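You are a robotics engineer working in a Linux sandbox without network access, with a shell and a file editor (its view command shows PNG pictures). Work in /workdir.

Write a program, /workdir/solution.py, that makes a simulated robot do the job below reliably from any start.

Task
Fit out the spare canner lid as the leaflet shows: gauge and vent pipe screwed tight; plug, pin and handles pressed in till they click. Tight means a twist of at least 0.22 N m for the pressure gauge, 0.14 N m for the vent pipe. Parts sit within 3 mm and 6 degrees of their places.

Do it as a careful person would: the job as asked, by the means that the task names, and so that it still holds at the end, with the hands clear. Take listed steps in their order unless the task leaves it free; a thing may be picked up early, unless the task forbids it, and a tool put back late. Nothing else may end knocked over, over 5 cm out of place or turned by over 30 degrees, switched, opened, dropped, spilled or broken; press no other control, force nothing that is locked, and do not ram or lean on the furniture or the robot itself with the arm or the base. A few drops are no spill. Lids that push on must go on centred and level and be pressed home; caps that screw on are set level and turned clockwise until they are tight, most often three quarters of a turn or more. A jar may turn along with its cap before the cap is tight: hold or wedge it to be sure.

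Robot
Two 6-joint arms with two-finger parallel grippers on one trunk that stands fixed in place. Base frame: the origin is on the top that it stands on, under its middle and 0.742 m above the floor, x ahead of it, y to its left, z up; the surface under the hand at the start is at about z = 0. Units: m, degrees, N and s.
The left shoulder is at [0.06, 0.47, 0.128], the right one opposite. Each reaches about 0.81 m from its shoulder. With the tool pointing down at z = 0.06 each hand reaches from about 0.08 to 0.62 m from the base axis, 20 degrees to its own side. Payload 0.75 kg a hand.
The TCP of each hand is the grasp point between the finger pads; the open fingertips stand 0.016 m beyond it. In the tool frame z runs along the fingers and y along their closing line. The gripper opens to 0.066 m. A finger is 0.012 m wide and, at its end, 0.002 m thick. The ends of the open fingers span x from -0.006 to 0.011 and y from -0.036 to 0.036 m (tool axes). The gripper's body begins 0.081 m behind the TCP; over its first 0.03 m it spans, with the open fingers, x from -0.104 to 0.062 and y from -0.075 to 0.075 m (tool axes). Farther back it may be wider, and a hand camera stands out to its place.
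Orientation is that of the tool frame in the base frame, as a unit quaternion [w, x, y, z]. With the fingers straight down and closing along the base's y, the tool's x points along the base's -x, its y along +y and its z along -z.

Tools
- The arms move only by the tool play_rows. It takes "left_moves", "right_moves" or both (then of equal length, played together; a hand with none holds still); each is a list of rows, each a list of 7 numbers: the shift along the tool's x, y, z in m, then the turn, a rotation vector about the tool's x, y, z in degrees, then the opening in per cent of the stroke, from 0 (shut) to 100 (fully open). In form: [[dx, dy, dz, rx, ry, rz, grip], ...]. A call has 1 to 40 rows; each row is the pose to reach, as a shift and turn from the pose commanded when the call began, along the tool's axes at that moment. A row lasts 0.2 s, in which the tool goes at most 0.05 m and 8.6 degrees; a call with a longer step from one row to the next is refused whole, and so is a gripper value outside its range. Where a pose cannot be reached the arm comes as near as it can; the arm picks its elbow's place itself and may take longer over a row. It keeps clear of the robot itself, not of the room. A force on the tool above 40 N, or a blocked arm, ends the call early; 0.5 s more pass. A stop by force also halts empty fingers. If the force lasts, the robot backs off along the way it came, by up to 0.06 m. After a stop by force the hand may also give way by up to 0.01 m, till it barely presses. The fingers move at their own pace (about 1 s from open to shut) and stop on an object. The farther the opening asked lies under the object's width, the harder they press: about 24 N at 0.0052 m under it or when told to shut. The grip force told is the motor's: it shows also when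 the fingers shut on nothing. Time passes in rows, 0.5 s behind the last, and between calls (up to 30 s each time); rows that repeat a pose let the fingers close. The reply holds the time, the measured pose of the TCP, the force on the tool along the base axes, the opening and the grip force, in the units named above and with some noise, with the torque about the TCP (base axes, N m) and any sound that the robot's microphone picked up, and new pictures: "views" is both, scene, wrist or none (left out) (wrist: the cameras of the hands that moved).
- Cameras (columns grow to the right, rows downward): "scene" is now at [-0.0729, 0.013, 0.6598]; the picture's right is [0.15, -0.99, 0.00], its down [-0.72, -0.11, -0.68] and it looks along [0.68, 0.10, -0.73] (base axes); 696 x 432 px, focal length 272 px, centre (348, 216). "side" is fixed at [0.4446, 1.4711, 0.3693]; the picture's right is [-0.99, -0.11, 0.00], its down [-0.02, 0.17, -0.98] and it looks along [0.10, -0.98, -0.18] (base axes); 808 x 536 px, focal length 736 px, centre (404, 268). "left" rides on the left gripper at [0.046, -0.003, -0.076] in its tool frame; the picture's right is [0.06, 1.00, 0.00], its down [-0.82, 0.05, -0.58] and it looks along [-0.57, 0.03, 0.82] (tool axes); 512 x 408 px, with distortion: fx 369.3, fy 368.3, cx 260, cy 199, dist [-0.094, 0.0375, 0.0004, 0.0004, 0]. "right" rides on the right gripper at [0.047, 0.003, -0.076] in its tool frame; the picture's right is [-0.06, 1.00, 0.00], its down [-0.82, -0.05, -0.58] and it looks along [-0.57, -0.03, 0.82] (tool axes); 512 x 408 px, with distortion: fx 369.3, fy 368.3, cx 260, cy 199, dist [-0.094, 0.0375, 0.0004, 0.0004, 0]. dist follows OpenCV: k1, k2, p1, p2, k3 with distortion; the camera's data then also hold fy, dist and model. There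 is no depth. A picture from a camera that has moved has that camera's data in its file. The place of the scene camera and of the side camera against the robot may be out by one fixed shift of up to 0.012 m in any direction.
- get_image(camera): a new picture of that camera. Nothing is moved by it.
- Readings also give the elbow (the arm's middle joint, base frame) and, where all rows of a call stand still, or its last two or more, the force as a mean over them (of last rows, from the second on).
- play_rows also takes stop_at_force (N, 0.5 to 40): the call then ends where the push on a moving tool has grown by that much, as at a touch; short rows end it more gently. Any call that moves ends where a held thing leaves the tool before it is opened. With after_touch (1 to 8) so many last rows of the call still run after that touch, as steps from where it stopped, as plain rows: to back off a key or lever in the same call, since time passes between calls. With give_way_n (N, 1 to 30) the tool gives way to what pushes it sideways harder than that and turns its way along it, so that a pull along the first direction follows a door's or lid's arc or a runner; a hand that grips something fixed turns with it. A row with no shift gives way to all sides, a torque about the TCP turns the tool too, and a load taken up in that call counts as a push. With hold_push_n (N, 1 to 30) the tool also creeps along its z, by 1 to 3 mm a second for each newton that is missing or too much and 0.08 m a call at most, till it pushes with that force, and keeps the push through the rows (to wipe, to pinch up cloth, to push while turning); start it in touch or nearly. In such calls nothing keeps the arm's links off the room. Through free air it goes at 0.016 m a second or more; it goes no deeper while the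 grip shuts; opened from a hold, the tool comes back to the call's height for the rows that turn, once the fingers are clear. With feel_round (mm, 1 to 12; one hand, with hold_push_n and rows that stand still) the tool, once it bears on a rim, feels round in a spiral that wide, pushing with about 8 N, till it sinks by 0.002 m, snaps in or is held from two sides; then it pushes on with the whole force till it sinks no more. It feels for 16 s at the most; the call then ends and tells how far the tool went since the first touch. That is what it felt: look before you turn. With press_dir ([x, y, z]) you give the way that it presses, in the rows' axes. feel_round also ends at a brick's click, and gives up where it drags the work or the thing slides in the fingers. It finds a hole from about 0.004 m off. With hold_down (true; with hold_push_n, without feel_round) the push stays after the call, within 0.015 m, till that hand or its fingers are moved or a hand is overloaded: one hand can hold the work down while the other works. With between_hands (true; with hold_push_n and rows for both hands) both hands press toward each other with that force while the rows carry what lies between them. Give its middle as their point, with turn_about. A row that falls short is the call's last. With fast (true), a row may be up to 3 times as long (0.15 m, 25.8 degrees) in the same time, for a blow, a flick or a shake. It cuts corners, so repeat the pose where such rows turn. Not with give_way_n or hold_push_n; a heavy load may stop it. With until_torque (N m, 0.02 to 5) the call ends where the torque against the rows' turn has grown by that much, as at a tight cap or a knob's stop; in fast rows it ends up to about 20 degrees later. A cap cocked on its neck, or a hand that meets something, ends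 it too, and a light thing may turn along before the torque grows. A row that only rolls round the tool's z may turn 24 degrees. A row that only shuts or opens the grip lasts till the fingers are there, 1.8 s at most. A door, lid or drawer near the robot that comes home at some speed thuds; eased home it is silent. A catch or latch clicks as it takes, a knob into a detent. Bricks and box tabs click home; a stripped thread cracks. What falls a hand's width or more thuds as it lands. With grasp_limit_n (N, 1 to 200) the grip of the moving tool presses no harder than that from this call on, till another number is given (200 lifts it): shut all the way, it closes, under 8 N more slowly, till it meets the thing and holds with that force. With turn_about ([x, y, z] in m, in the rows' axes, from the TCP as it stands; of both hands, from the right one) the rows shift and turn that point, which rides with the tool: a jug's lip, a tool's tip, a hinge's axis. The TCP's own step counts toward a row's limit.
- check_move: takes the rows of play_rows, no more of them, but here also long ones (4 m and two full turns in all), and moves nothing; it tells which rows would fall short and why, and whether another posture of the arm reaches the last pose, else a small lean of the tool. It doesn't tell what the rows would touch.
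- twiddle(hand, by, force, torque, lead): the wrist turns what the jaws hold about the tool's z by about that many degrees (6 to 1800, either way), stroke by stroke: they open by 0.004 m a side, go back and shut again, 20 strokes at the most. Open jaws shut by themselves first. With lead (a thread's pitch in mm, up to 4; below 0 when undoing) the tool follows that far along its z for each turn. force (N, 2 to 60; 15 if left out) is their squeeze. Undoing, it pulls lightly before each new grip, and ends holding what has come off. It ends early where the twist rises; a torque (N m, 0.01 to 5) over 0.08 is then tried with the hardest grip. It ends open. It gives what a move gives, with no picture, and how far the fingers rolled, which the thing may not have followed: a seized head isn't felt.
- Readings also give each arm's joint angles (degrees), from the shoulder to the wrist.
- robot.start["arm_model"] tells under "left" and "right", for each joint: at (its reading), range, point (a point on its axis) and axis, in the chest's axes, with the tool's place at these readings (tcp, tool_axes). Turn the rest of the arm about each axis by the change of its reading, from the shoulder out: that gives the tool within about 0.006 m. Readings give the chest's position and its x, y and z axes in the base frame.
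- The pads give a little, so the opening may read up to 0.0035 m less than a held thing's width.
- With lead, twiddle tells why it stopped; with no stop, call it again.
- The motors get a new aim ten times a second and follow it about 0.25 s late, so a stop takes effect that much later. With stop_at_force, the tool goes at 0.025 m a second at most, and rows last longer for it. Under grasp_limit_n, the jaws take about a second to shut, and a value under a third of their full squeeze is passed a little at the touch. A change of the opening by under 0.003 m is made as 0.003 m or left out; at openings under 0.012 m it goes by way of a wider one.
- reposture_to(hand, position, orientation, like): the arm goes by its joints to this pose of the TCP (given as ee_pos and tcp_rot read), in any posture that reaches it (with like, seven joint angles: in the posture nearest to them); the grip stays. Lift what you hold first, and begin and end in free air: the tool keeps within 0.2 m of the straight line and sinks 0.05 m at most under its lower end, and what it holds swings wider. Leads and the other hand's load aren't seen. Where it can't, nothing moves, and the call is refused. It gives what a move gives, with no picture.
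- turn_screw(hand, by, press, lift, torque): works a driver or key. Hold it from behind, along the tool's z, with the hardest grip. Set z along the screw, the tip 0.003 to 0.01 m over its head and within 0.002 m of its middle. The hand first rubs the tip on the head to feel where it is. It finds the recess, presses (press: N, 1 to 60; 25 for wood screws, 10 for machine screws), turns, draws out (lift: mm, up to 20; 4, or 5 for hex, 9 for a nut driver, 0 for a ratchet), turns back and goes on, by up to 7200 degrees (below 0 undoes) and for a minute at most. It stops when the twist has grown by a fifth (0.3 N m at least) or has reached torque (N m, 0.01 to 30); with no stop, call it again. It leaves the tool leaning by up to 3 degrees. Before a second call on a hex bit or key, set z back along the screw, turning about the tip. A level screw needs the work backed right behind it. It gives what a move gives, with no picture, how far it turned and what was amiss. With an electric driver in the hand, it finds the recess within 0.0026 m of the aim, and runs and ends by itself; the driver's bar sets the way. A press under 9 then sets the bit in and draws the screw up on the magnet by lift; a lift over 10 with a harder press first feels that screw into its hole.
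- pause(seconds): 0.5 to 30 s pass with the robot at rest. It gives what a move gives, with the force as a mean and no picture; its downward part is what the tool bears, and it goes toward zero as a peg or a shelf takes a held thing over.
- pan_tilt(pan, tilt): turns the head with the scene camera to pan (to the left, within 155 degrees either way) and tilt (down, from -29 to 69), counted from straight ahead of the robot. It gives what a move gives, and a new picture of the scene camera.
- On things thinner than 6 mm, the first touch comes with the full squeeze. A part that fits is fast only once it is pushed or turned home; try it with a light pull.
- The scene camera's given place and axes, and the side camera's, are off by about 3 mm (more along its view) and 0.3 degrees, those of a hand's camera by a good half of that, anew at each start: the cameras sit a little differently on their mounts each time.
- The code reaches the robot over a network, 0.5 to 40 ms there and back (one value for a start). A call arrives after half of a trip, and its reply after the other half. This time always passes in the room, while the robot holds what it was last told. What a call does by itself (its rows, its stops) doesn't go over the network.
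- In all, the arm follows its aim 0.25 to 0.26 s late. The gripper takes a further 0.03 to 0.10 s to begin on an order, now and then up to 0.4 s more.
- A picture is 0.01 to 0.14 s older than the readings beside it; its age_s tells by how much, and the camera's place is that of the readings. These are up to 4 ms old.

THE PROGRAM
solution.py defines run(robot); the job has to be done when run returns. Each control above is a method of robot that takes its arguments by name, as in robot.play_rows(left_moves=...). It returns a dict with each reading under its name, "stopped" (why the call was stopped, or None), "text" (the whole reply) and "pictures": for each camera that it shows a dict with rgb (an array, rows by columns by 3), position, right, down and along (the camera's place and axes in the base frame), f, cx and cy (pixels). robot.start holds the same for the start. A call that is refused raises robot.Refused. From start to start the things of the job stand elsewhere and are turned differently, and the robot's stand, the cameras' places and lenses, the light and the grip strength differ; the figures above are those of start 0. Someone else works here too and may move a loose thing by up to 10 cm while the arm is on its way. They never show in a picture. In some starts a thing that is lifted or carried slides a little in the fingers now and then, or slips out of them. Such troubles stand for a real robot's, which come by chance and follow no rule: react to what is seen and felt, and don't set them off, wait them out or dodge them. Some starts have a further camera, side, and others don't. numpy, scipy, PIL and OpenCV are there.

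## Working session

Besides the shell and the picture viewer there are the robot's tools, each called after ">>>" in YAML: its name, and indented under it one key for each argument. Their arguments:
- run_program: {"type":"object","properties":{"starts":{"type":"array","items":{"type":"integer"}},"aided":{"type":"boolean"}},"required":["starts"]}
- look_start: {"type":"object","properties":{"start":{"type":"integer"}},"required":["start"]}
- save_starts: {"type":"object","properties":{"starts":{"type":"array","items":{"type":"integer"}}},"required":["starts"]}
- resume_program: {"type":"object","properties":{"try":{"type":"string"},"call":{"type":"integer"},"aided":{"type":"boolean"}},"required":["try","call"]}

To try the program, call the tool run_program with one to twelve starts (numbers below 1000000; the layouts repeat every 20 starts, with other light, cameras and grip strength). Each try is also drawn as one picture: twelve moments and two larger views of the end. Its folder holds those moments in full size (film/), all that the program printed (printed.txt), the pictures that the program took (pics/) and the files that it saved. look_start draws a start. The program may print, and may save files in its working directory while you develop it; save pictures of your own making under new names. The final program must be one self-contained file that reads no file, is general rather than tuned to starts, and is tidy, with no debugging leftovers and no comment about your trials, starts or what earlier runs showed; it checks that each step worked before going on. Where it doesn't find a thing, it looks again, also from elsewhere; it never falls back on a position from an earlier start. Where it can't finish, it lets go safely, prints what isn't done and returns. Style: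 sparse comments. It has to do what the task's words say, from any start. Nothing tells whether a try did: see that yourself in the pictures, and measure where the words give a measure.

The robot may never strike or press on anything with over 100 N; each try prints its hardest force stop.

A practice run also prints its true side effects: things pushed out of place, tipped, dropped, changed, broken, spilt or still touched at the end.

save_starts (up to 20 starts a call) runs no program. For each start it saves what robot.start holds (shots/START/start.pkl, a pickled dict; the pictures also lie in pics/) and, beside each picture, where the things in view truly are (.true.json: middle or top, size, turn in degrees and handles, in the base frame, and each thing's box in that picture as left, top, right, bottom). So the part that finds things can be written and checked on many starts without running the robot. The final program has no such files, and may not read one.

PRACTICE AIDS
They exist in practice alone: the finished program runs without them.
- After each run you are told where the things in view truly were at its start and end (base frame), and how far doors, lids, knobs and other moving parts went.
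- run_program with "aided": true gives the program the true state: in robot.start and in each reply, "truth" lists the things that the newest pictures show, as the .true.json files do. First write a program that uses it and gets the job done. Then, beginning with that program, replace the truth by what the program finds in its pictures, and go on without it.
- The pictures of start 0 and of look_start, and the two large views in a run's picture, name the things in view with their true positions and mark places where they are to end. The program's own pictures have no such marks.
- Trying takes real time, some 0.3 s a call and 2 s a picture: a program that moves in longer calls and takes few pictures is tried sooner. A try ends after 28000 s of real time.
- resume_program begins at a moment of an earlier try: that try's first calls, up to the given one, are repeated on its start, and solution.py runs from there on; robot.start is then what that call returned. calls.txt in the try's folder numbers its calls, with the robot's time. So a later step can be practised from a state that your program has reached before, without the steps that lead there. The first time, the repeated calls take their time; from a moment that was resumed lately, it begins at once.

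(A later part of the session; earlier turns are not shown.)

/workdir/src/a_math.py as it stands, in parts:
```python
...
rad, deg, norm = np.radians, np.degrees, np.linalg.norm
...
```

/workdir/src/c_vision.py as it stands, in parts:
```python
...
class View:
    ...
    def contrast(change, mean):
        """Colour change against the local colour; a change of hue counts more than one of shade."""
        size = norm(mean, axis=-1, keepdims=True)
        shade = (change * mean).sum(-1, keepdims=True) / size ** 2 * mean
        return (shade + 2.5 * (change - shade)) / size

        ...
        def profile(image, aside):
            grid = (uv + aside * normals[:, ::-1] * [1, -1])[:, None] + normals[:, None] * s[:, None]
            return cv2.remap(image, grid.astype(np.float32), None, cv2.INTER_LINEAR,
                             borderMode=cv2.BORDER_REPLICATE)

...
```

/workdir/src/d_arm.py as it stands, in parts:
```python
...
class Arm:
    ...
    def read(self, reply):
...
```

```bash
cd /workdir && ls -la . src dev && wc -l src/* dev/*.py && cat src/a_math.py src/b_shapes.py
```

```text
.:
total 68
drwxr-xr-x  9 agent agent  4096 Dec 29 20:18 .
drwxr-xr-x 22 root  root   4096 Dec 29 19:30 ..
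drwxr-xr-x  2 agent agent  4096 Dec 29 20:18 dev
drwxr-xr-x  2 agent agent  4096 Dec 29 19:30 pics
drwxr-xr-x 11 agent agent  4096 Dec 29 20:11 runs
drwxr-xr-x 22 agent agent  4096 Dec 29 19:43 shots
-rw-r--r--  1 agent agent 29358 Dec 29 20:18 solution.py
drwxr-xr-x  2 agent agent  4096 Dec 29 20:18 src
drwxr-xr-x  3 agent agent  4096 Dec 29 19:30 start0
drwxr-xr-x  2 agent agent  4096 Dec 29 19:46 view

dev:
total 44248
drwxr-xr-x 2 agent agent     4096 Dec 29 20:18 .
drwxr-xr-x 9 agent agent     4096 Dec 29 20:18 ..
-rw-r--r-- 1 agent agent     3493 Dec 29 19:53 ba.py
-rw-r--r-- 1 agent agent     1882 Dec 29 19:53 c1.pkl
-rw-r--r-- 1 agent agent     2009 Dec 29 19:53 c1.py
-rw-r--r-- 1 agent agent     2507 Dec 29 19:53 c2.pkl
-rw-r--r-- 1 agent agent 45164077 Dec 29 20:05 c3.pkl
-rw-r--r-- 1 agent agent     3001 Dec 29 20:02 c3.py
-rw-r--r-- 1 agent agent     1857 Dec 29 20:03 c4.py
-rw-r--r-- 1 agent agent     1145 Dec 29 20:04 c5.py
-rw-r--r-- 1 agent agent     1668 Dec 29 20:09 c6.py
-rw-r--r-- 1 agent agent     1115 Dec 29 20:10 c7.py
-rw-r--r-- 1 agent agent    25943 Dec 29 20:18 core.py
-rw-r--r-- 1 agent agent      699 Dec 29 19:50 crop.py
-rw-r--r-- 1 agent agent      588 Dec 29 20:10 f1.py
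-rw-r--r-- 1 agent agent     1492 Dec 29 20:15 f2.py
-rw-r--r-- 1 agent agent     4929 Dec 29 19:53 g.py
-rw-r--r-- 1 agent agent     1307 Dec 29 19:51 k1.py
-rw-r--r-- 1 agent agent     1175 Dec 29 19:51 k2.py
-rw-r--r-- 1 agent agent     3929 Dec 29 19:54 kin.py
-rw-r--r-- 1 agent agent     2016 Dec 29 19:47 lib0.py
-rw-r--r-- 1 agent agent      399 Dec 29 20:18 logger.py
-rw-r--r-- 1 agent agent      702 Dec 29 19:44 m1.py
-rw-r--r-- 1 agent agent      268 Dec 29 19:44 m2.py
-rwxr-xr-x 1 agent agent      212 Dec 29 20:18 mk.sh
-rw-r--r-- 1 agent agent      666 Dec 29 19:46 mont.py
-rw-r--r-- 1 agent agent     1536 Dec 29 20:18 off.py
-rw-r--r-- 1 agent agent      318 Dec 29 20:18 q.py
-rw-r--r-- 1 agent agent     3016 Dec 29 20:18 t1.py

src:
total 44
drwxr-xr-x 2 agent agent  4096 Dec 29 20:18 .
drwxr-xr-x 9 agent agent  4096 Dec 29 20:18 ..
-rw-r--r-- 1 agent agent  1796 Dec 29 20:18 a_math.py
-rw-r--r-- 1 agent agent  4422 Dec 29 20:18 b_shapes.py
-rw-r--r-- 1 agent agent  8796 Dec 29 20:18 c_vision.py
-rw-r--r-- 1 agent agent 10929 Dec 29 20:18 d_arm.py
   83 src/a_math.py
  107 src/b_shapes.py
  167 src/c_vision.py
  220 src/d_arm.py
   54 dev/ba.py
   34 dev/c1.py
   48 dev/c3.py
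   28 dev/c4.py
   21 dev/c5.py
   28 dev/c6.py
   15 dev/c7.py
  577 dev/core.py
   16 dev/crop.py
   11 dev/f1.py
   21 dev/f2.py
   91 dev/g.py
   30 dev/k1.py
   24 dev/k2.py
   73 dev/kin.py
   42 dev/lib0.py
    8 dev/logger.py
   11 dev/m1.py
    5 dev/m2.py
   15 dev/mont.py
   26 dev/off.py
    4 dev/q.py
   44 dev/t1.py
 1803 total
"""Fit out the spare canner lid: washer, gauge, vent pipe, weight, rings, plug, pin, handles.

All poses are 4 x 4 matrices in the lid's frame (origin on the table under the lid's middle).
Both arms are calibrated against the lid with their own cameras; parts are found by fitting
edge models to the pictures.
"""
import itertools

import cv2
import numpy as np
from scipy.spatial.transform import Rotation

X, Y, Z = np.eye(3)
MM = 0.001
rad, deg, norm = np.radians, np.degrees, np.linalg.norm


def rot(v):
    return cv2.Rodrigues(np.asarray(v, float))[0]


def rotvec(R):
    return Rotation.from_matrix(R).as_rotvec()


def pose(R=None, p=(0, 0, 0)):
    T = np.eye(4)
    if R is not None:
        T[:3, :3] = R
    T[:3, 3] = p
    return T


def shift(p):
    return pose(None, p)


def spin(axis, degrees):
    return pose(rot(axis * rad(degrees)))


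def inv(T):
    return pose(T[:3, :3].T, -T[:3, :3].T @ T[:3, 3])


def apply(T, points):
    return np.asarray(points) @ T[:3, :3].T + T[:3, 3]


def twist(x):
    return pose(rot(x[3:]), x[:3])


def untwist(T):
    return np.r_[T[:3, 3], rotvec(T[:3, :3])]


def unit(v):
    return v / np.maximum(norm(v, axis=-1, keepdims=True), 1e-12)


def angle(a, b):
    return deg(np.arccos(np.clip(unit(a) @ unit(b), -1, 1)))


def turn_onto(a, b):
    return rot(unit(np.cross(a, b) + 1e-9 * np.roll(a, 1)) * rad(angle(a, b)))


def between(A, B, t):
    R = A[:3, :3] @ rot(t * rotvec(A[:3, :3].T @ B[:3, :3]))
    return pose(R, A[:3, 3] + t * (B - A)[:3, 3])


def spread(mm, degrees):
    """Information matrix of a pose known to so many mm and degrees (one value or three each)."""
    return np.diag(np.r_[np.ones(3) * mm * MM, np.ones(3) * rad(degrees)] ** -2.0)


class Trouble(Exception):
    """A step that did not work out."""


# ---------------------------------------------------------------- shapes

class Solid:
    """A box, or a cylinder along its own z that may have a bore. Lengths in metres."""

    def __init__(self, T, half, round_, bore=0.0, edged=True):
        self.T, self.back, self.half = T, inv(T), np.array(half, float)
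        self.round, self.bore, self.edged = round_, bore, edged

    def moved(self, T):
        return Solid(T @ self.T, self.half, self.round, self.bore, self.edged)

    def edges(self, eye, step):
        h, points, tangents = self.half, [], []

        def line(centre, axis):
            n = max(1, round(2 * h[axis] / step))
            along = np.eye(3)[axis]
            points.append(centre + np.outer((np.arange(n) + 0.5) / n * 2 - 1, along * h[axis]))
            tangents.append(np.tile(along, (n, 1)))

        if self.round:
            for r in filter(None, (h[0], self.bore)):
                n = max(8, round(2 * np.pi * r / step))
                a = (np.arange(n) + 0.5) * 2 * np.pi / n
                for z in (-h[2], h[2]):
                    points.append(np.c_[r * np.cos(a), r * np.sin(a), np.full(n, z)])
                    tangents.append(np.c_[-np.sin(a), np.cos(a), np.zeros(n)])
            x, y, _ = apply(self.back, eye)
            if np.hypot(x, y) > h[0]:
                for a in np.arctan2(y, x) + np.arccos(h[0] / np.hypot(x, y)) * np.array([-1, 1]):
                    line(h[0] * np.array([np.cos(a), np.sin(a), 0]), 2)
        else:
            for axis, u, v in itertools.product(range(3), (-1, 1), (-1, 1)):
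                line(np.roll([0, u, v], axis) * h, axis)
        return apply(self.T, np.vstack(points)), np.vstack(tangents) @ self.T[:3, :3].T

    def crossing(self, points, eye, skin=0.15 * MM):
        """Where the line from each point (0) to the eye (1) enters the solid, and if it does."""
        p, h = apply(self.back, points), self.half - skin
        d = apply(self.back, eye) - p + 1e-12

        def in_circle(r):
            a, b = (d[:, :2] ** 2).sum(1), (p[:, :2] * d[:, :2]).sum(1)
            root = np.sqrt(np.maximum(b * b - a * ((p[:, :2] ** 2).sum(1) - r * r), 0))
            return (-b - root) / a, (-b + root) / a

        lo, hi = np.sort([(-h - p) / d, (h - p) / d], axis=0)
        if self.round:
            lo[:, :2], hi[:, :2] = (t[:, None] for t in in_circle(h[0]))
        lo, hi = lo.max(1), hi.min(1)
        if self.bore:
            start, end = in_circle(self.bore + skin)
            hi = np.where((start < hi) & (hi < end), start, hi)
        return hi, lo < hi

    def distance(self, points):
        p = np.abs(apply(self.back, points))
        if self.round:
            d = np.c_[np.hypot(p[:, 0], p[:, 1]), p[:, 2]] - self.half[1:]
        else:
            d = p - self.half
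        return norm(np.maximum(d, 0), axis=1) + np.minimum(d.max(1), 0)


def disc(r, z0, z1, x=0, y=0, bore=0, edged=True):
    half = np.array([r, r, (z1 - z0) / 2]) * MM
    return Solid(shift(np.array([x, y, (z0 + z1) / 2]) * MM), half, True, bore * MM, edged)


def block(hx, hy, z0, z1, x=0, y=0, edged=True):
    half = np.array([hx, hy, (z1 - z0) / 2]) * MM
    return Solid(shift(np.array([x, y, (z0 + z1) / 2]) * MM), half, False, 0, edged)


def placed(shape, T):
    return [solid.moved(T) for solid in shape]


def covered(shape, points, eye):
    hidden = np.zeros(len(points), bool)
    for solid in shape:
        at, hit = solid.crossing(points, eye)
        hidden |= hit & (at > 0)
    return hidden


def outline(shape, eye, step):
    """The edges of a shape that the eye sees: points, tangents, and which lie on its silhouette."""
    points, tangents = map(np.vstack, zip(*(s.edges(eye, step) for s in shape if s.edged)))
    hidden, inner = np.zeros((2, len(points)), bool)
    for solid in shape:
        at, hit = solid.crossing(points, eye)
        hidden |= hit & (at > 0)
        inner |= hit
    return points[~hidden], tangents[~hidden], ~inner[~hidden]


LID = [disc(135, 12, 26), disc(14, 53, 56.4), disc(4.2, 56.4, 71),
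       disc(13, 53, 55.3, y=72), disc(3, 55.3, 65.5, y=72),
       disc(12, 53, 61.6, y=-72, bore=5.4), disc(9, 53, 61.6, x=-72, bore=3.9)]
for sign in (1, -1):
    LID += [block(29, 28, 21, 28.2, y=148 * sign), block(19.6, 2.7, 28.2, 40.2, y=160.4 * sign)]
LID += [disc(132 - 6.5 * k, 13, 31 + 5.45 * k, edged=False) for k in range(5)]
BOARD = [block(160, 360, 0, 12, x=10)]
```

```bash
cd /workdir && cat src/c_vision.py
```

```text
# ---------------------------------------------------------------- pictures

class View:
    """One picture of a hand's camera; its pose follows the arm's current calibration."""

    def __init__(self, arm, picture):
        self.arm, self.q, self.gap, self.rgb = arm, arm.q.copy(), arm.gap, picture['rgb']
        self.focal = np.array([picture['f'], picture.get('fy', picture['f'])])
        self.centre = np.array([picture['cx'], picture['cy']])
        self.dist = picture.get('dist', np.zeros(5))
        self.size = np.array(self.rgb.shape[1::-1])
        self.smooth = cv2.GaussianBlur(self.rgb.astype(np.float32), (0, 0), 0.7)
        self.mean = cv2.GaussianBlur(self.smooth, (0, 0), 2.5) + 14
        self.free = self.past_fingers()
        self.maps = {}

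    @property
    def T(self):
        return self.arm.camera(self.q)

    def project(self, points):
        k1, k2, p1, p2, _ = self.dist
        n = points[..., :2] / np.maximum(points[..., 2:], MM)
        x, y, r2 = n[..., :1], n[..., 1:], (n * n).sum(-1, keepdims=True)
        skew = np.concatenate([2 * p1 * x * y + p2 * (r2 + 2 * x * x),
                               2 * p2 * x * y + p1 * (r2 + 2 * y * y)], -1)
        return (n * (1 + k1 * r2 + k2 * r2 * r2) + skew) * self.focal + self.centre

    def pixels(self, points):
        return self.project(apply(inv(self.T), points))

    def lookup(self, table, uv):
        u, v = np.moveaxis(np.clip(np.rint(uv), 0, self.size - 1).astype(int), -1, 0)
        return table[..., v, u]

    def past_fingers(self):
        mask = np.ones(self.rgb.shape[:2], np.uint8)
        for poly in ([(0,100),(150,100),(155,160),(50,408),(0,408)],[(512,120),(365,112),(362,170),(455,408),(512,408)]):
            cv2.fillPoly(mask,[np.array(poly)],0)
        mask[:3] = mask[-3:] = mask[:, :3] = mask[:, -3:] = 0
        return mask > 0

    def sample(self, shape, T, spacing, others=()):
        """Edge points of a shape at T with their pixels, image normals and silhouette flags."""
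        M = inv(self.T) @ T
        eye = inv(M)[:3, 3]
        points, tangents, outer = outline(shape, eye, spacing * norm(eye) / self.focal[0])
        uv = self.project(apply(M, points))
        along = unit(self.project(apply(M, points + tangents * 1e-4)) - uv)
        seen = self.lookup(self.free, uv) & ~covered(others, apply(T, points), self.T[:3, 3])
        return points, uv, along[:, ::-1] * [1, -1], outer, seen

    @staticmethod
    def contrast(change, mean):
        """Colour change against the local colour; a change of hue counts more than one of shade."""
        size = norm(mean, axis=-1, keepdims=True)
        shade = (change * mean).sum(-1, keepdims=True) / size ** 2 * mean
        return (shade + 2.5 * (change - shade)) / size

    def nearest_edges(self, uv, normals, reach):
        """Offset to the likeliest edge along each normal, and how clear that edge is."""
        s = np.arange(-reach - 1, reach + 1.01, 0.5)

        def profile(image, aside):
            grid = (uv + aside * normals[:, ::-1] * [1, -1])[:, None] + normals[:, None] * s[:, None]
            return cv2.remap(image, grid.astype(np.float32), None, cv2.INTER_LINEAR,
                             borderMode=cv2.BORDER_REPLICATE)

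        colours = sum(profile(self.smooth, aside) for aside in (-1.5, 0, 1.5)) / 3
        change, s = colours[:, 2:] - colours[:, :-2], s[1:-1]
        size = norm(change, axis=2)
        e = norm(self.contrast(change, profile(self.mean, 0)[:, 1:-1]), axis=2)
        peak = (size[:, 1:-1] >= size[:, :-2]) & (size[:, 1:-1] > size[:, 2:])
        liking = peak * (e / (e + 0.06) * np.exp(-(s / reach) ** 2))[:, 1:-1]
        i, k = np.arange(len(uv)), liking.argmax(1) + 1
        a, b, c = size[i, k - 1], size[i, k], size[i, k + 1]
        offset = s[k] + 0.5 * np.clip(0.5 * (a - c) / np.minimum(a - 2 * b + c, -1e-9), -0.5, 0.5)
        return offset, peak[i, k - 1] * e[i, k] ** 2 / (e[i, k] ** 2 + 0.04 ** 2)

    def responses(self, slack):
        """For eight directions: how much of an edge facing that way lies within slack pixels."""
        if slack not in self.maps:
            image = cv2.GaussianBlur(self.smooth, (0, 0), 0.7)
            gx, gy = (self.contrast(cv2.Sobel(image, -1, *d) / 8, self.mean) for d in ((1, 0), (0, 1)))
            xx, yy, xy = (gx * gx).sum(2), (gy * gy).sum(2), (gx * gy).sum(2)
            kernel = cv2.getStructuringElement(cv2.MORPH_ELLIPSE, (2 * slack + 1,) * 2)
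            maps = []
            for a in np.arange(8) * np.pi / 8:
                e = (np.cos(a) ** 2 * xx + np.sin(2 * a) * xy + np.sin(a) ** 2 * yy).astype(np.float32)
                e = self.free * e / (e + 6 * (xx + yy - e) + 0.025 ** 2)
                maps.append(cv2.GaussianBlur(cv2.dilate(e, kernel), (0, 0), 0.3 + 0.6 * slack))
            self.maps[slack] = np.where(self.free, maps, 0.25).astype(np.float32)
        return self.maps[slack]

    def score(self, uv, normals, slack):
        bins = np.rint(np.arctan2(normals[:, 1], normals[:, 0]) * 8 / np.pi).astype(int) % 8
        u, v = np.moveaxis(np.clip(np.rint(uv), 0, self.size - 1).astype(int), -1, 0)
        return self.responses(slack)[bins, v, u]


class Fit:
    """The pose of a shape that best matches the edges in some views, starting from a guess."""

    def __init__(self, shape, T, views, prior, reaches=(6, 4, 3, 2, 2), others=(), slop=0.0, spacing=3):
        guess, drift = T, np.zeros((len(views), 2))
        for reach in reaches:
            self.info, pull, found = np.zeros((6, 6)), np.zeros(6), []
            marks = []
            for view, d in zip(views, drift):
                points, uv, normals, outer, seen = view.sample(shape, T, spacing, others)
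                if seen.sum() < 8:
                    found.append(None)
                    continue
                points, uv, normals, outer = points[seen], uv[seen], normals[seen], outer[seen]
                offset, clear = view.nearest_edges(uv + d, normals, reach)
                weight = np.where(outer, 1, 0.6)
                marks.append((weight * clear * np.exp(-(offset / 1.2) ** 2), weight))
                weight = weight * clear / (1 + (offset / (0.35 * reach)) ** 2)
                M = inv(view.T) @ T
                J = np.array([((view.project(apply(M @ twist(step), points)) - uv) * normals).sum(1)
                              for step in np.eye(6) * 1e-5]).T / 1e-5
                J = np.c_[J, normals]
                H, g = J.T @ (J * weight[:, None]), J.T @ (weight * (offset + normals @ d))
                K = np.linalg.inv(H[6:, 6:] + np.eye(2) / (slop + 1e-3) ** 2)
                self.info += H[:6, :6] - H[:6, 6:] @ K @ H[6:, :6]
                pull += g[:6] - H[:6, 6:] @ K @ g[6:]
                found.append((K, H[6:, :6], g[6:]))
            x = np.linalg.solve(self.info + prior, pull + prior @ untwist(inv(T) @ guess))
            T = T @ twist(x)
            for k, terms in enumerate(found):
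                if terms:
                    drift[k] = terms[0] @ (terms[2] - terms[1] @ x)
        self.T = T
        self.count = sum(len(w) for _, w in marks)
        self.quality = sum(m.sum() for m, _ in marks) / (sum(w.sum() for _, w in marks) + 5)


def peaks(scores, places, apart, count):
    """Indices of the best scores whose places lie apart from each other."""
    scores, best = scores.astype(float), []
    while len(best) < count and np.isfinite(scores.max()):
        best.append(scores.argmax())
        scores[(np.abs(places - places[best[-1]]) < apart).all(1)] = -np.inf
    return best


def locate(shape, view, reach, turn, others=()):
    """Fit a shape that stands within reach (m) and turn (degrees) of where the view expects it."""
    points, _, normals, _, seen = view.sample(shape, np.eye(4), 8, others)
    if reach < 0.05:
        points, normals = points[seen], normals[seen]
    step = 4.5 * norm(view.T[:3, 3]) / view.focal[0]
    across = np.arange(-(reach // step), reach // step + 1) * step
    offsets = np.array(list(itertools.product(across, across, [0])))
    back = inv(view.T)
    guesses, scores = [], []
    for yaw, rise in itertools.product(np.arange(-turn, turn + 0.1, 3), (-0.01, 0, 0.01)):
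        T = shift(Z * rise) @ spin(Z, yaw)
        uv = view.project(apply(back, apply(T, points) + offsets[:, None]))
        scores.append(view.score(uv, normals, 3).mean(1))
        guesses.append(np.c_[offsets + Z * rise, np.zeros((len(offsets), 2)), np.full(len(offsets), rad(yaw))])
    scores, guesses = np.concatenate(scores), np.vstack(guesses)
    fits = [Fit(shape, twist(guesses[k]), [view], spread(10, 4), (10, 8, 6, 4, 3, 2, 2), others, spacing=4)
            for k in peaks(scores, guesses, [1.5 * step, 1.5 * step, 1, 1, 1, 0.07], 4)]
    return max(fits, key=lambda fit: fit.quality)
```

```bash
cd /workdir && cat src/d_arm.py && cat dev/mk.sh dev/logger.py dev/off.py dev/q.py dev/t1.py
```

```text
# ---------------------------------------------------------------- arms

LINKS = np.array([[0, 0, 0], [0, 0, 0], [0.0595, 0, 0.3], [0, 0, 0.2], [0, 0, 0.1], [0, 0, 0.1997]])
AXES = np.array([Z, Y, Y, Z, Y, Z])
LOW, HIGH = rad([-175, -104, 2, -175, -105, -175]), rad([175, 70, 178, 175, 126, 175])
MASSES = [(1, (0.02, 0, 0.2), 0.8), (2, (0, 0, 0.1), 0.35), (3, (0, 0, 0.05), 0.4),
          (4, (0, 0, 0.05), 0.12), (5, (-0.005, 0, -0.115), 0.6)]
SAG = rad([0, 0.155, 0.11, 0.6, 0.5, 0])
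DEAD_BAND = rad([0.22, 0.57, 0.42, 0.17, 0.12, 0.33])
STIFFNESS = np.array([43, 265, 227, 10.4, 37, 10.4])
STROKE = 0.066


def frames(q):
    """The frame after each joint, from the shoulder; the last one is the tool's."""
    links = (pose(rot(axis * value), link) for link, axis, value in zip(LINKS, AXES, q))
    return list(itertools.accumulate(links, np.matmul))


def jacobian(q, point=(0, 0, 0)):
    chain = frames(q)
    tip = apply(chain[-1], point)
    axes = np.array([T[:3, :3] @ axis for T, axis in zip(chain, AXES)])
    return np.c_[np.cross(axes, tip - np.array(chain)[:, :3, 3]), axes].T


def sag(q):
    chain = frames(q)
    torque = [sum(np.cross(apply(chain[i], at) - chain[j][:3, 3], -9.8 * kg * Z)
                  for i, at, kg in MASSES if i >= j) @ chain[j][:3, :3] @ AXES[j] for j in range(6)]
    return SAG * torque


def joints_for(T, flipped=False):
    wrist = T[:3, 3] - LINKS[5, 2] * T[:3, 2]
    upper, fore, far = norm(LINKS[2]), LINKS[3, 2] + LINKS[4, 2], norm(wrist)
    if not 0.1 < far < upper + fore:
        return None
    bend = np.arctan2(LINKS[2, 0], LINKS[2, 2])
    waist = np.arctan2(wrist[1], wrist[0])
    shoulder = (np.arctan2(np.hypot(*wrist[:2]), wrist[2]) - bend
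                - np.arccos((upper ** 2 + far ** 2 - fore ** 2) / (2 * upper * far)))
    elbow = np.arccos((far ** 2 - upper ** 2 - fore ** 2) / (2 * upper * fore)) + bend
    M, s = (rot(Z * waist) @ rot(Y * (shoulder + elbow))).T @ T[:3, :3], -1 if flipped else 1
    return np.array([waist, shoulder, elbow, np.arctan2(s * M[1, 2], s * M[0, 2]),
                     s * np.arccos(np.clip(M[2, 2], -1, 1)), np.arctan2(s * M[2, 1], -s * M[2, 0])])


def facing(yaw=0.0, pitch=0.0):
    """Fingers down and the camera looking toward yaw; pitch swings the fingers that way."""
    return spin(Z, yaw) @ spin(Y, 180 - pitch)


class Arm:
    """One arm: its readings, its calibration against the lid, and moves that allow for friction."""

    def __init__(self, robot, side):
        self.robot, self.side, self.sign = robot, side, 1 if side == 'left' else -1
        start = robot.start
        self.shoulder = shift(np.add(start['chest position'], start['arm_model'][side]['point'][1]))
        self.read(start)
        picture = start['pictures'][side]
        self.nominal_mount = pose(inv(frames(self.q)[-1])[:3, :3] @ self.camera_axes(picture),
                                  (0.0464, -0.0028 * self.sign, -0.0761))
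        self.home = shift((-0.3, 0, 0)) @ self.shoulder
        self.sightings, self.finger_info, self.finger_shift = [], np.zeros((6, 6)), np.zeros(6)
        self.adopt(np.zeros(18))
        self.opening, self.wind = STROKE, np.zeros(6)
        self.aim = self.q - sag(self.q)

    @staticmethod
    def camera_axes(picture):
        axes = np.array([picture['right'], picture['down'], picture['along']]).T
        return Rotation.from_matrix(axes).as_matrix()

    def read(self, reply):
        self.reply, side = reply, self.side
        R = Rotation.from_quat(np.roll(reply[side + '_tcp_rot'], -1)).as_matrix()
        if side in reply.get('pictures', {}) and hasattr(self, 'nominal_mount'):
            R = self.camera_axes(reply['pictures'][side]) @ self.nominal_mount[:3, :3].T
        told = rad(np.delete(reply[side + '_joint angles'], 2)) * np.where(AXES[:, 2], -self.sign, 1)
        q = joints_for(inv(self.shoulder) @ pose(R, reply[side + '_ee_pos']), told[4] < 0)
        self.q = told if q is None or np.abs(q - told).max() > rad(3) else q
        self.gap = reply[side + '_finger_gap']
        self.force = np.array(reply[side + '_contact_force'])

    def adopt(self, errors):
        self.errors = errors
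        self.base, self.offset = self.home @ twist(errors[:6]), errors[6:12]
        self.mount = twist(errors[12:]) @ self.nominal_mount

    def tool(self, q=None):
        return self.base @ frames((self.q if q is None else q) + self.offset)[-1]

    def camera(self, q):
        return self.tool(q) @ self.mount

    def joints(self, T, margin=4):
        q = joints_for(inv(self.base) @ T)
        if q is None:
            return None
        q = q - self.offset
        inside = (q > LOW + rad(margin)).all() and (q < HIGH - rad(margin)).all()
        return q if inside and q[2] > rad(24 + margin) and q[4] > rad(8 + margin) else None

    def calibrate(self, view, fit):
        """Add a sighting of the lid; refit stand, joint offsets and camera mount to all of them."""
        seen = inv(view.T) @ fit.T
        doubt = 4 * np.linalg.inv(fit.info + spread(30, 10)) + np.linalg.inv(spread(0.4, 0.15))
        self.sightings.append((view.q, seen, np.linalg.cholesky(np.linalg.inv(doubt)).T))
        prior = np.r_[np.diag(spread((100, 100, 2.5), (0.2, 0.2, 10))), rad([0.5, 1, 1, 2.5, 2.5, 2.5]) ** -2,
                      np.diag(spread(2, 0.2))]
        prior = np.diag(prior)
        prior[12:, 12:] += self.finger_info
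        centre = np.linalg.solve(prior, np.r_[np.zeros(12), self.finger_info @ self.finger_shift])

        def misfit(errors):
            self.adopt(errors)
            return np.concatenate([W @ untwist(inv(self.camera(q) @ M)) for q, M, W in self.sightings])

        x = self.errors
        for _ in range(4):
            r = misfit(x)
            J = np.array([misfit(x + step) - r for step in np.eye(18) * 1e-6]).T / 1e-6
            weight = np.repeat(1 / (1 + (r.reshape(-1, 6) ** 2).sum(1) / 30), 6) if _ > 1 else np.ones(len(r))
            x = x - np.linalg.solve(J.T @ (J * weight[:, None]) + prior, J.T @ (weight * r) + prior @ (x - centre))
        self.adopt(x)

    def play(self, aims, **options):
        """Send joint aims as rows; returns why the call stopped early, if it did."""
        for k in range(0, len(aims), 40):
            back, rows = inv(frames(self.aim)[-1]), []
            for aim in aims[k:k + 40]:
                step = untwist(back @ frames(aim)[-1])
                rows.append([*step[:3].tolist(), *deg(step[3:]).tolist(), float(100 * self.opening / STROKE)])
            extra = options if k + 40 >= len(aims) else {}
            self.read(self.robot.play_rows(**{self.side + '_moves': rows}, **extra))
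            self.aim = aim
            if self.reply['stopped']:
                self.lose_aim()
                return self.reply['stopped']
        return None

    def lose_aim(self):
        self.wind = np.zeros(6)
        self.aim = self.q - sag(self.q)

    def follow(self, path, hold=1, pace=1.0, **options):
        """Move through joint positions, leading each joint by its sag and its friction."""
        trim = self.aim - (self.q - sag(self.q) + self.wind)
        aims, last, aim = [], self.q, self.aim
        fades = np.linspace(1, 0.5 if np.abs(path[-1] - self.q).max() > rad(15) else 1, len(path) + 1)[1:]
        for q, fade in zip(path, fades):
            self.wind = np.clip(self.wind + 4 * (q - last), -DEAD_BAND, DEAD_BAND)
            aims.append(q - sag(q) + self.wind + trim * fade)
            last = q
        rows = []
        for goal in aims:
            step = untwist(inv(frames(aim)[-1]) @ frames(goal)[-1])
            size = max(norm(step[:3]) / 0.035, norm(step[3:]) / rad(7), np.abs(goal - aim).max() / rad(9))
            n = int(np.ceil(size / pace + 1e-6))
            rows += [aim + (goal - aim) * k / n for k in range(1, n + 1)]
            aim = goal
        return self.play(rows + rows[-1:] * hold, **options)

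    def swing(self, q, **options):
        n = int(np.abs(q - self.q).max() / rad(3.5)) + 1
        ease = [(1 - np.cos(np.pi * k / n)) / 2 for k in range(1, n + 1)]
        return self.follow([self.q + (q - self.q) * t for t in ease], **options)

    def slide(self, T, step=0.012, **options):
        """Move the tool along a straight line."""
        start = self.tool()
        change = untwist(inv(start) @ T)
        n = int(max(norm(change[:3]) / step, norm(change[3:]) / rad(4))) + 1
        path = [self.joints(between(start, T, k / n), margin=0) for k in range(1, n + 1)]
        if any(q is None for q in path) or np.abs(np.diff([self.q] + path, axis=0)).max() > 1:
            raise Trouble('out of reach')
        return self.follow(path, **options)

    def settle(self, T, point=(0, 0, 0), within=(0.4, 0.4, 1.0), tilt=1.0, tries=14):
        """Nudge the joints until the tool's point is within so many mm of where T has it."""
        tolerance = np.r_[np.multiply(within, MM), rad([tilt] * 3)]
        for _ in range(tries):
            now = self.tool()
            error = np.r_[apply(T, point) - apply(now, point), rotvec(T[:3, :3] @ now[:3, :3].T)] / tolerance
            if norm(error[:2]) < 1 and np.abs(error[2:]).max() < 1:
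                return True
            J = np.kron(np.eye(2), self.base[:3, :3]) @ jacobian(self.q + self.offset, point) / tolerance[:, None]
            grain = rad([0.08, 0.2, 0.15, 0.3, 0.25, 0.5])
            options = []
            for used in map(np.array, itertools.product((False, True), repeat=6)):
                dq = np.zeros(6)
                A = J[:, used]
                dq[used] = np.linalg.solve(A.T @ A + np.diag(0.02 / grain[used] ** 2), A.T @ error)
                noise = 0.2 * (np.array([0.1, 0.15, 0.15, 0.1, 0.1, 0.1]) * rad(1) * norm(J, axis=0))[used] ** 2
                options.append((norm(J @ dq - error) ** 2 + noise.sum() + 9 * (not used.any()), dq))
            dq = min(options, key=lambda option: option[0])[1]
            wind = np.where(dq == 0, 0.7 * self.wind, np.clip(self.wind + 12 * dq, -0.8 * DEAD_BAND, 0.8 * DEAD_BAND))
            wind = np.where(dq * self.wind > 0, np.sign(dq) * np.maximum(np.abs(wind), np.abs(self.wind)), wind)
            change, self.wind = 0.8 * dq + wind - self.wind, wind
            if self.play([self.aim + change * t for t in (0.6, 1)]):
                break
        return False

    def look(self):
        self.play([self.aim], views='wrist')
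        return View(self, self.reply['pictures'][self.side])

    def fingers(self, opening, force=200, rows=1):
        self.opening = float(np.clip(opening, 0, STROKE))
        self.play([self.aim] * rows, grasp_limit_n=force)

    def aimed_at(self, point, yaw, pitch, distance):
        """The tool pose from which the camera has a point in the clear part of its picture."""
        T = facing(yaw, pitch)
        camera = T @ self.mount
        return shift(point - unit(camera[:3, 2] - 0.12 * camera[:3, 1]) * distance - camera[:3, 3]) @ T


#!/bin/bash
# mk.sh test-file : core + logger + test
cd /workdir; cat src/[a-y]_*.py > dev/core.py; cat dev/core.py dev/logger.py "$@" > solution.py; python3 -c "import ast;ast.parse(open('solution.py').read())"
import pickle
LOG=[]
def note(tag,**kw): LOG.append(dict(tag=tag,**kw))
def note_view(tag,v,**kw):
    a=v.arm; p=a.reply['pictures'][a.side]
    note(tag,side=a.side,q=v.q,gap=v.gap,pic=p,truth=a.reply.get('truth'),errors=a.errors.copy(),t=a.reply['time_s'],**kw)
def save_log(arms,start):
    pickle.dump(dict(log=LOG,start=start,errors={s:a.errors for s,a in arms.items()}),open('log.pkl','wb'))
import sys,pickle,glob,time; sys.path.insert(0,'/workdir/dev')
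from core import *
np.set_printoptions(suppress=True,linewidth=220,precision=4)
class Fake:
    def __init__(s,start): s.start=start
def load(run):
    d=pickle.load(open(f'/workdir/runs/{run}/log.pkl','rb')); arms={s:Arm(Fake(d['start']),s) for s in ('left','right')}
    for s,a in arms.items(): a.adopt(d['errors'][s])
    return d,arms
def view(e,arms):
    a=arms[e['side']]; a.q=e['q']; a.gap=e['gap']; return View(a,e['pic'])
def show(x): return (np.array(x)*[1e3,1e3,1e3,57.3,57.3,57.3]).round(1)
def overlay(v,items,sc=2,crop=None,flip=True,sp=3):
    im=cv2.resize(v.rgb[...,::-1],None,fx=sc,fy=sc,interpolation=cv2.INTER_CUBIC)
    for k,(shape,T) in enumerate(items):
        _,uv,_,_,seen=v.sample(shape,T,sp)
        for u in uv[seen]: cv2.circle(im,tuple(((u+.5)*sc*8-4).round().astype(int)),5,[(0,255,0),(255,0,255),(255,255,0),(0,0,255)][k%4],-1,cv2.LINE_AA,3)
    if crop is not None:
        (u,w),h=crop; h=int(h*sc); u=int(np.clip(u,0,511)*sc); w=int(np.clip(w,0,407)*sc); im=cv2.copyMakeBorder(im,h,h,h,h,0)[w:w+2*h,u:u+2*h]
    return im[::-1,::-1].copy() if flip else im
def sheet(ims,cols,out='/workdir/view/a.png'):
    h=max(i.shape[0] for i in ims); w=max(i.shape[1] for i in ims); rows=(len(ims)+cols-1)//cols
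    M=np.zeros((rows*h,cols*w,3),np.uint8)
    for k,i in enumerate(ims): M[k//cols*h:k//cols*h+i.shape[0],k%cols*w:k%cols*w+i.shape[1]]=i
    cv2.imwrite(out,M)
def label(im,t): cv2.putText(im,t,(3,12),0,0.42,(0,255,0),1); return im
from off import *
for s in (0,4,6,8):
    st=pickle.load(open(f'shots/{s}/start.pkl','rb')); a=Arm(Fake(st),'left'); v=View(a,st['pictures']['left']); t=time.time()
    f=locate(LID,v,0.13,12); print(s,f.quality,f.count,show(untwist(f.T)),time.time()-t); a.calibrate(v,f); print(show(untwist(locate(LID,v,0.03,6).T)))
def run(robot):
    arms={s:Arm(robot,s) for s in ('left','right')}
    try: run2(robot,arms)
    finally: save_log(arms,robot.start)
def run2(robot,arms):
    tr={}
    for t in robot.start['truth']: tr.setdefault(t['name'],[]).append(np.array(t['centre']))
    lid=tr['spare canner lid'][0]*[1,1,0]
    for a in arms.values(): a.swing(rad([-20*a.sign,-10,85,0,105,0]))
    rng=np.random.default_rng(0)
    for a in arms.values():
        g=a.sign
        plan=[((0,0.04*g,0.04),-60*g,-5,0.33),((0,0.06*g,0.04),-10*g,-15,0.25),((0,0.07*g,0.04),-120*g,-15,0.23),((0,0.06*g,0.04),-75*g,25,0.24),((0,0.14*g,0.03),-170*g,0,0.25),((0,0.16*g,0.03),10*g,10,0.24)]
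        for k,(pt,yaw,pitch,d) in enumerate(plan):
            q=a.joints(a.aimed_at(np.array(pt),yaw,pitch,d))
            if q is None: print('unreachable',k); continue
            a.swing(q); v=a.look(); f=locate(LID,v,0.13 if k==0 else 0.03,12 if k==0 else 6)
            print(a.side,k,'q %.2f n %d'%(f.quality,f.count),(untwist(f.T)*[1e3,1e3,1e3,57.3,57.3,57.3]).round(1),'joint err',deg(a.q-q).round(1))
            a.calibrate(v,f); note_view('cal',v)
        print((a.errors*([1e3]*3+[57.3]*9+[1e3]*3+[57.3]*3)).round(1))
        T0=shift((0,0.072*g,0.115))@facing(-70*g,0); a.swing(a.joints(T0))
        for k in range(10):
            T=shift(rng.uniform(-.012,.012,3))@T0; a.slide(T); e0=((a.tool()-T)[:3,3]*1000).round(1); t=a.reply['time_s']; ok=a.settle(T)
            print(e0,ok,round((a.reply['time_s']-t)/0.95),((a.tool()-T)[:3,3]*1000).round(1))
        for k in range(4):
            T=shift(rng.uniform(-.012,.012,3)+[0,0,0.01])@T0@spin(Y,-45); a.slide(T); e0=((a.tool()-T)[:3,3]*1000).round(1); t=a.reply['time_s']; ok=a.settle(T)
            print('tilt',e0,ok,round((a.reply['time_s']-t)/0.95),((a.tool()-T)[:3,3]*1000).round(1))
        a.swing(a.joints(shift((0,0.25*g,0.16))@facing(0,-25)))
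        for pt,yaw,pitch,d in (((0.05,0.27*g,0.02),0,-15,0.26),((0.06,0.27*g,0.02),-70*g,0,0.2),((0.06,0.27*g,0.02),40*g,10,0.2)):
            q=a.joints(a.aimed_at(np.array(pt),yaw,pitch,d))
            if q is not None: a.swing(q); note_view('far',a.look())
        a.swing(a.joints(shift((-0.12,0.2*g,0.13))@facing(-100*g,-25)))
        for gap in (66,56,45,36,27,21,14,0):
            a.fingers(gap*MM); note_view('gap',a.look())
        a.fingers(STROKE)
        for name,cs in tr.items():
            for c in cs:
                c=c-lid
                if c[1]*g<0 or name in('spare canner lid','canner board','canner leaflet','weight ring'): continue
                for yaw,pitch in ((0,-25),(-70*g,10),(50*g,20)):
                    q=a.joints(a.aimed_at(c,yaw,pitch,0.165 if name!='regulator weight' else 0.18))
                    if q is None: continue
                    a.slide(shift(Z*0.06)@a.tool()); a.swing(a.joints(shift(Z*0.05)@a.tool(q)) if a.joints(shift(Z*0.05)@a.tool(q)) is not None else q); a.swing(q); note_view(name,a.look())
        a.slide(shift(Z*0.1)@a.tool()); a.swing(rad([-20*a.sign,-10,85,0,105,0]))
```

```bash
cd /workdir && python3 - <<'E'
p='src/c_vision.py'; s=open(p).read()
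s=s.replace("""        change, s = colours[:, 2:] - colours[:, :-2], s[1:-1]
        size = norm(change, axis=2)
        e = norm(self.contrast(change, profile(self.mean, 0)[:, 1:-1]), axis=2)
""","""        change = colours[:, 2:] - colours[:, :-2]
        size, e = norm(change, axis=2), norm(self.contrast(change, profile(self.mean, 0)[:, 1:-1]), axis=2)
        s = s[1:-1]
""")
open(p,'w').write(s)
E
dev/mk.sh dev/t1.py; python3 dev/q.py
```

```text
0 0.6389944399425145 239 [ 44.5 -15.2  -2.3  -1.3  -1.8  -2.9] 3.480196714401245
[ 0.6  0.1 -1.8  0.7 -0.2  0.2]
4 0.2140205067718924 328 [ 42.   44.9 -11.8  -0.3  -0.    6.1] 4.60251259803772
[-3.1 -0.2  1.6 -0.7 -1.3 -2.7]
6 0.653200063776833 327 [54.8  7.3 -5.3  2.5 -2.1 -1.4] 4.4843971729278564
[ 0.1  0.  -0.1  0.1 -0.   0. ]
8 0.6178687720474451 222 [42.9 -0.8 -1.3 -0.4  1.4  1.1] 2.9274652004241943
[-0.1 -0.   0.1 -0.1  0.1  0. ]
```

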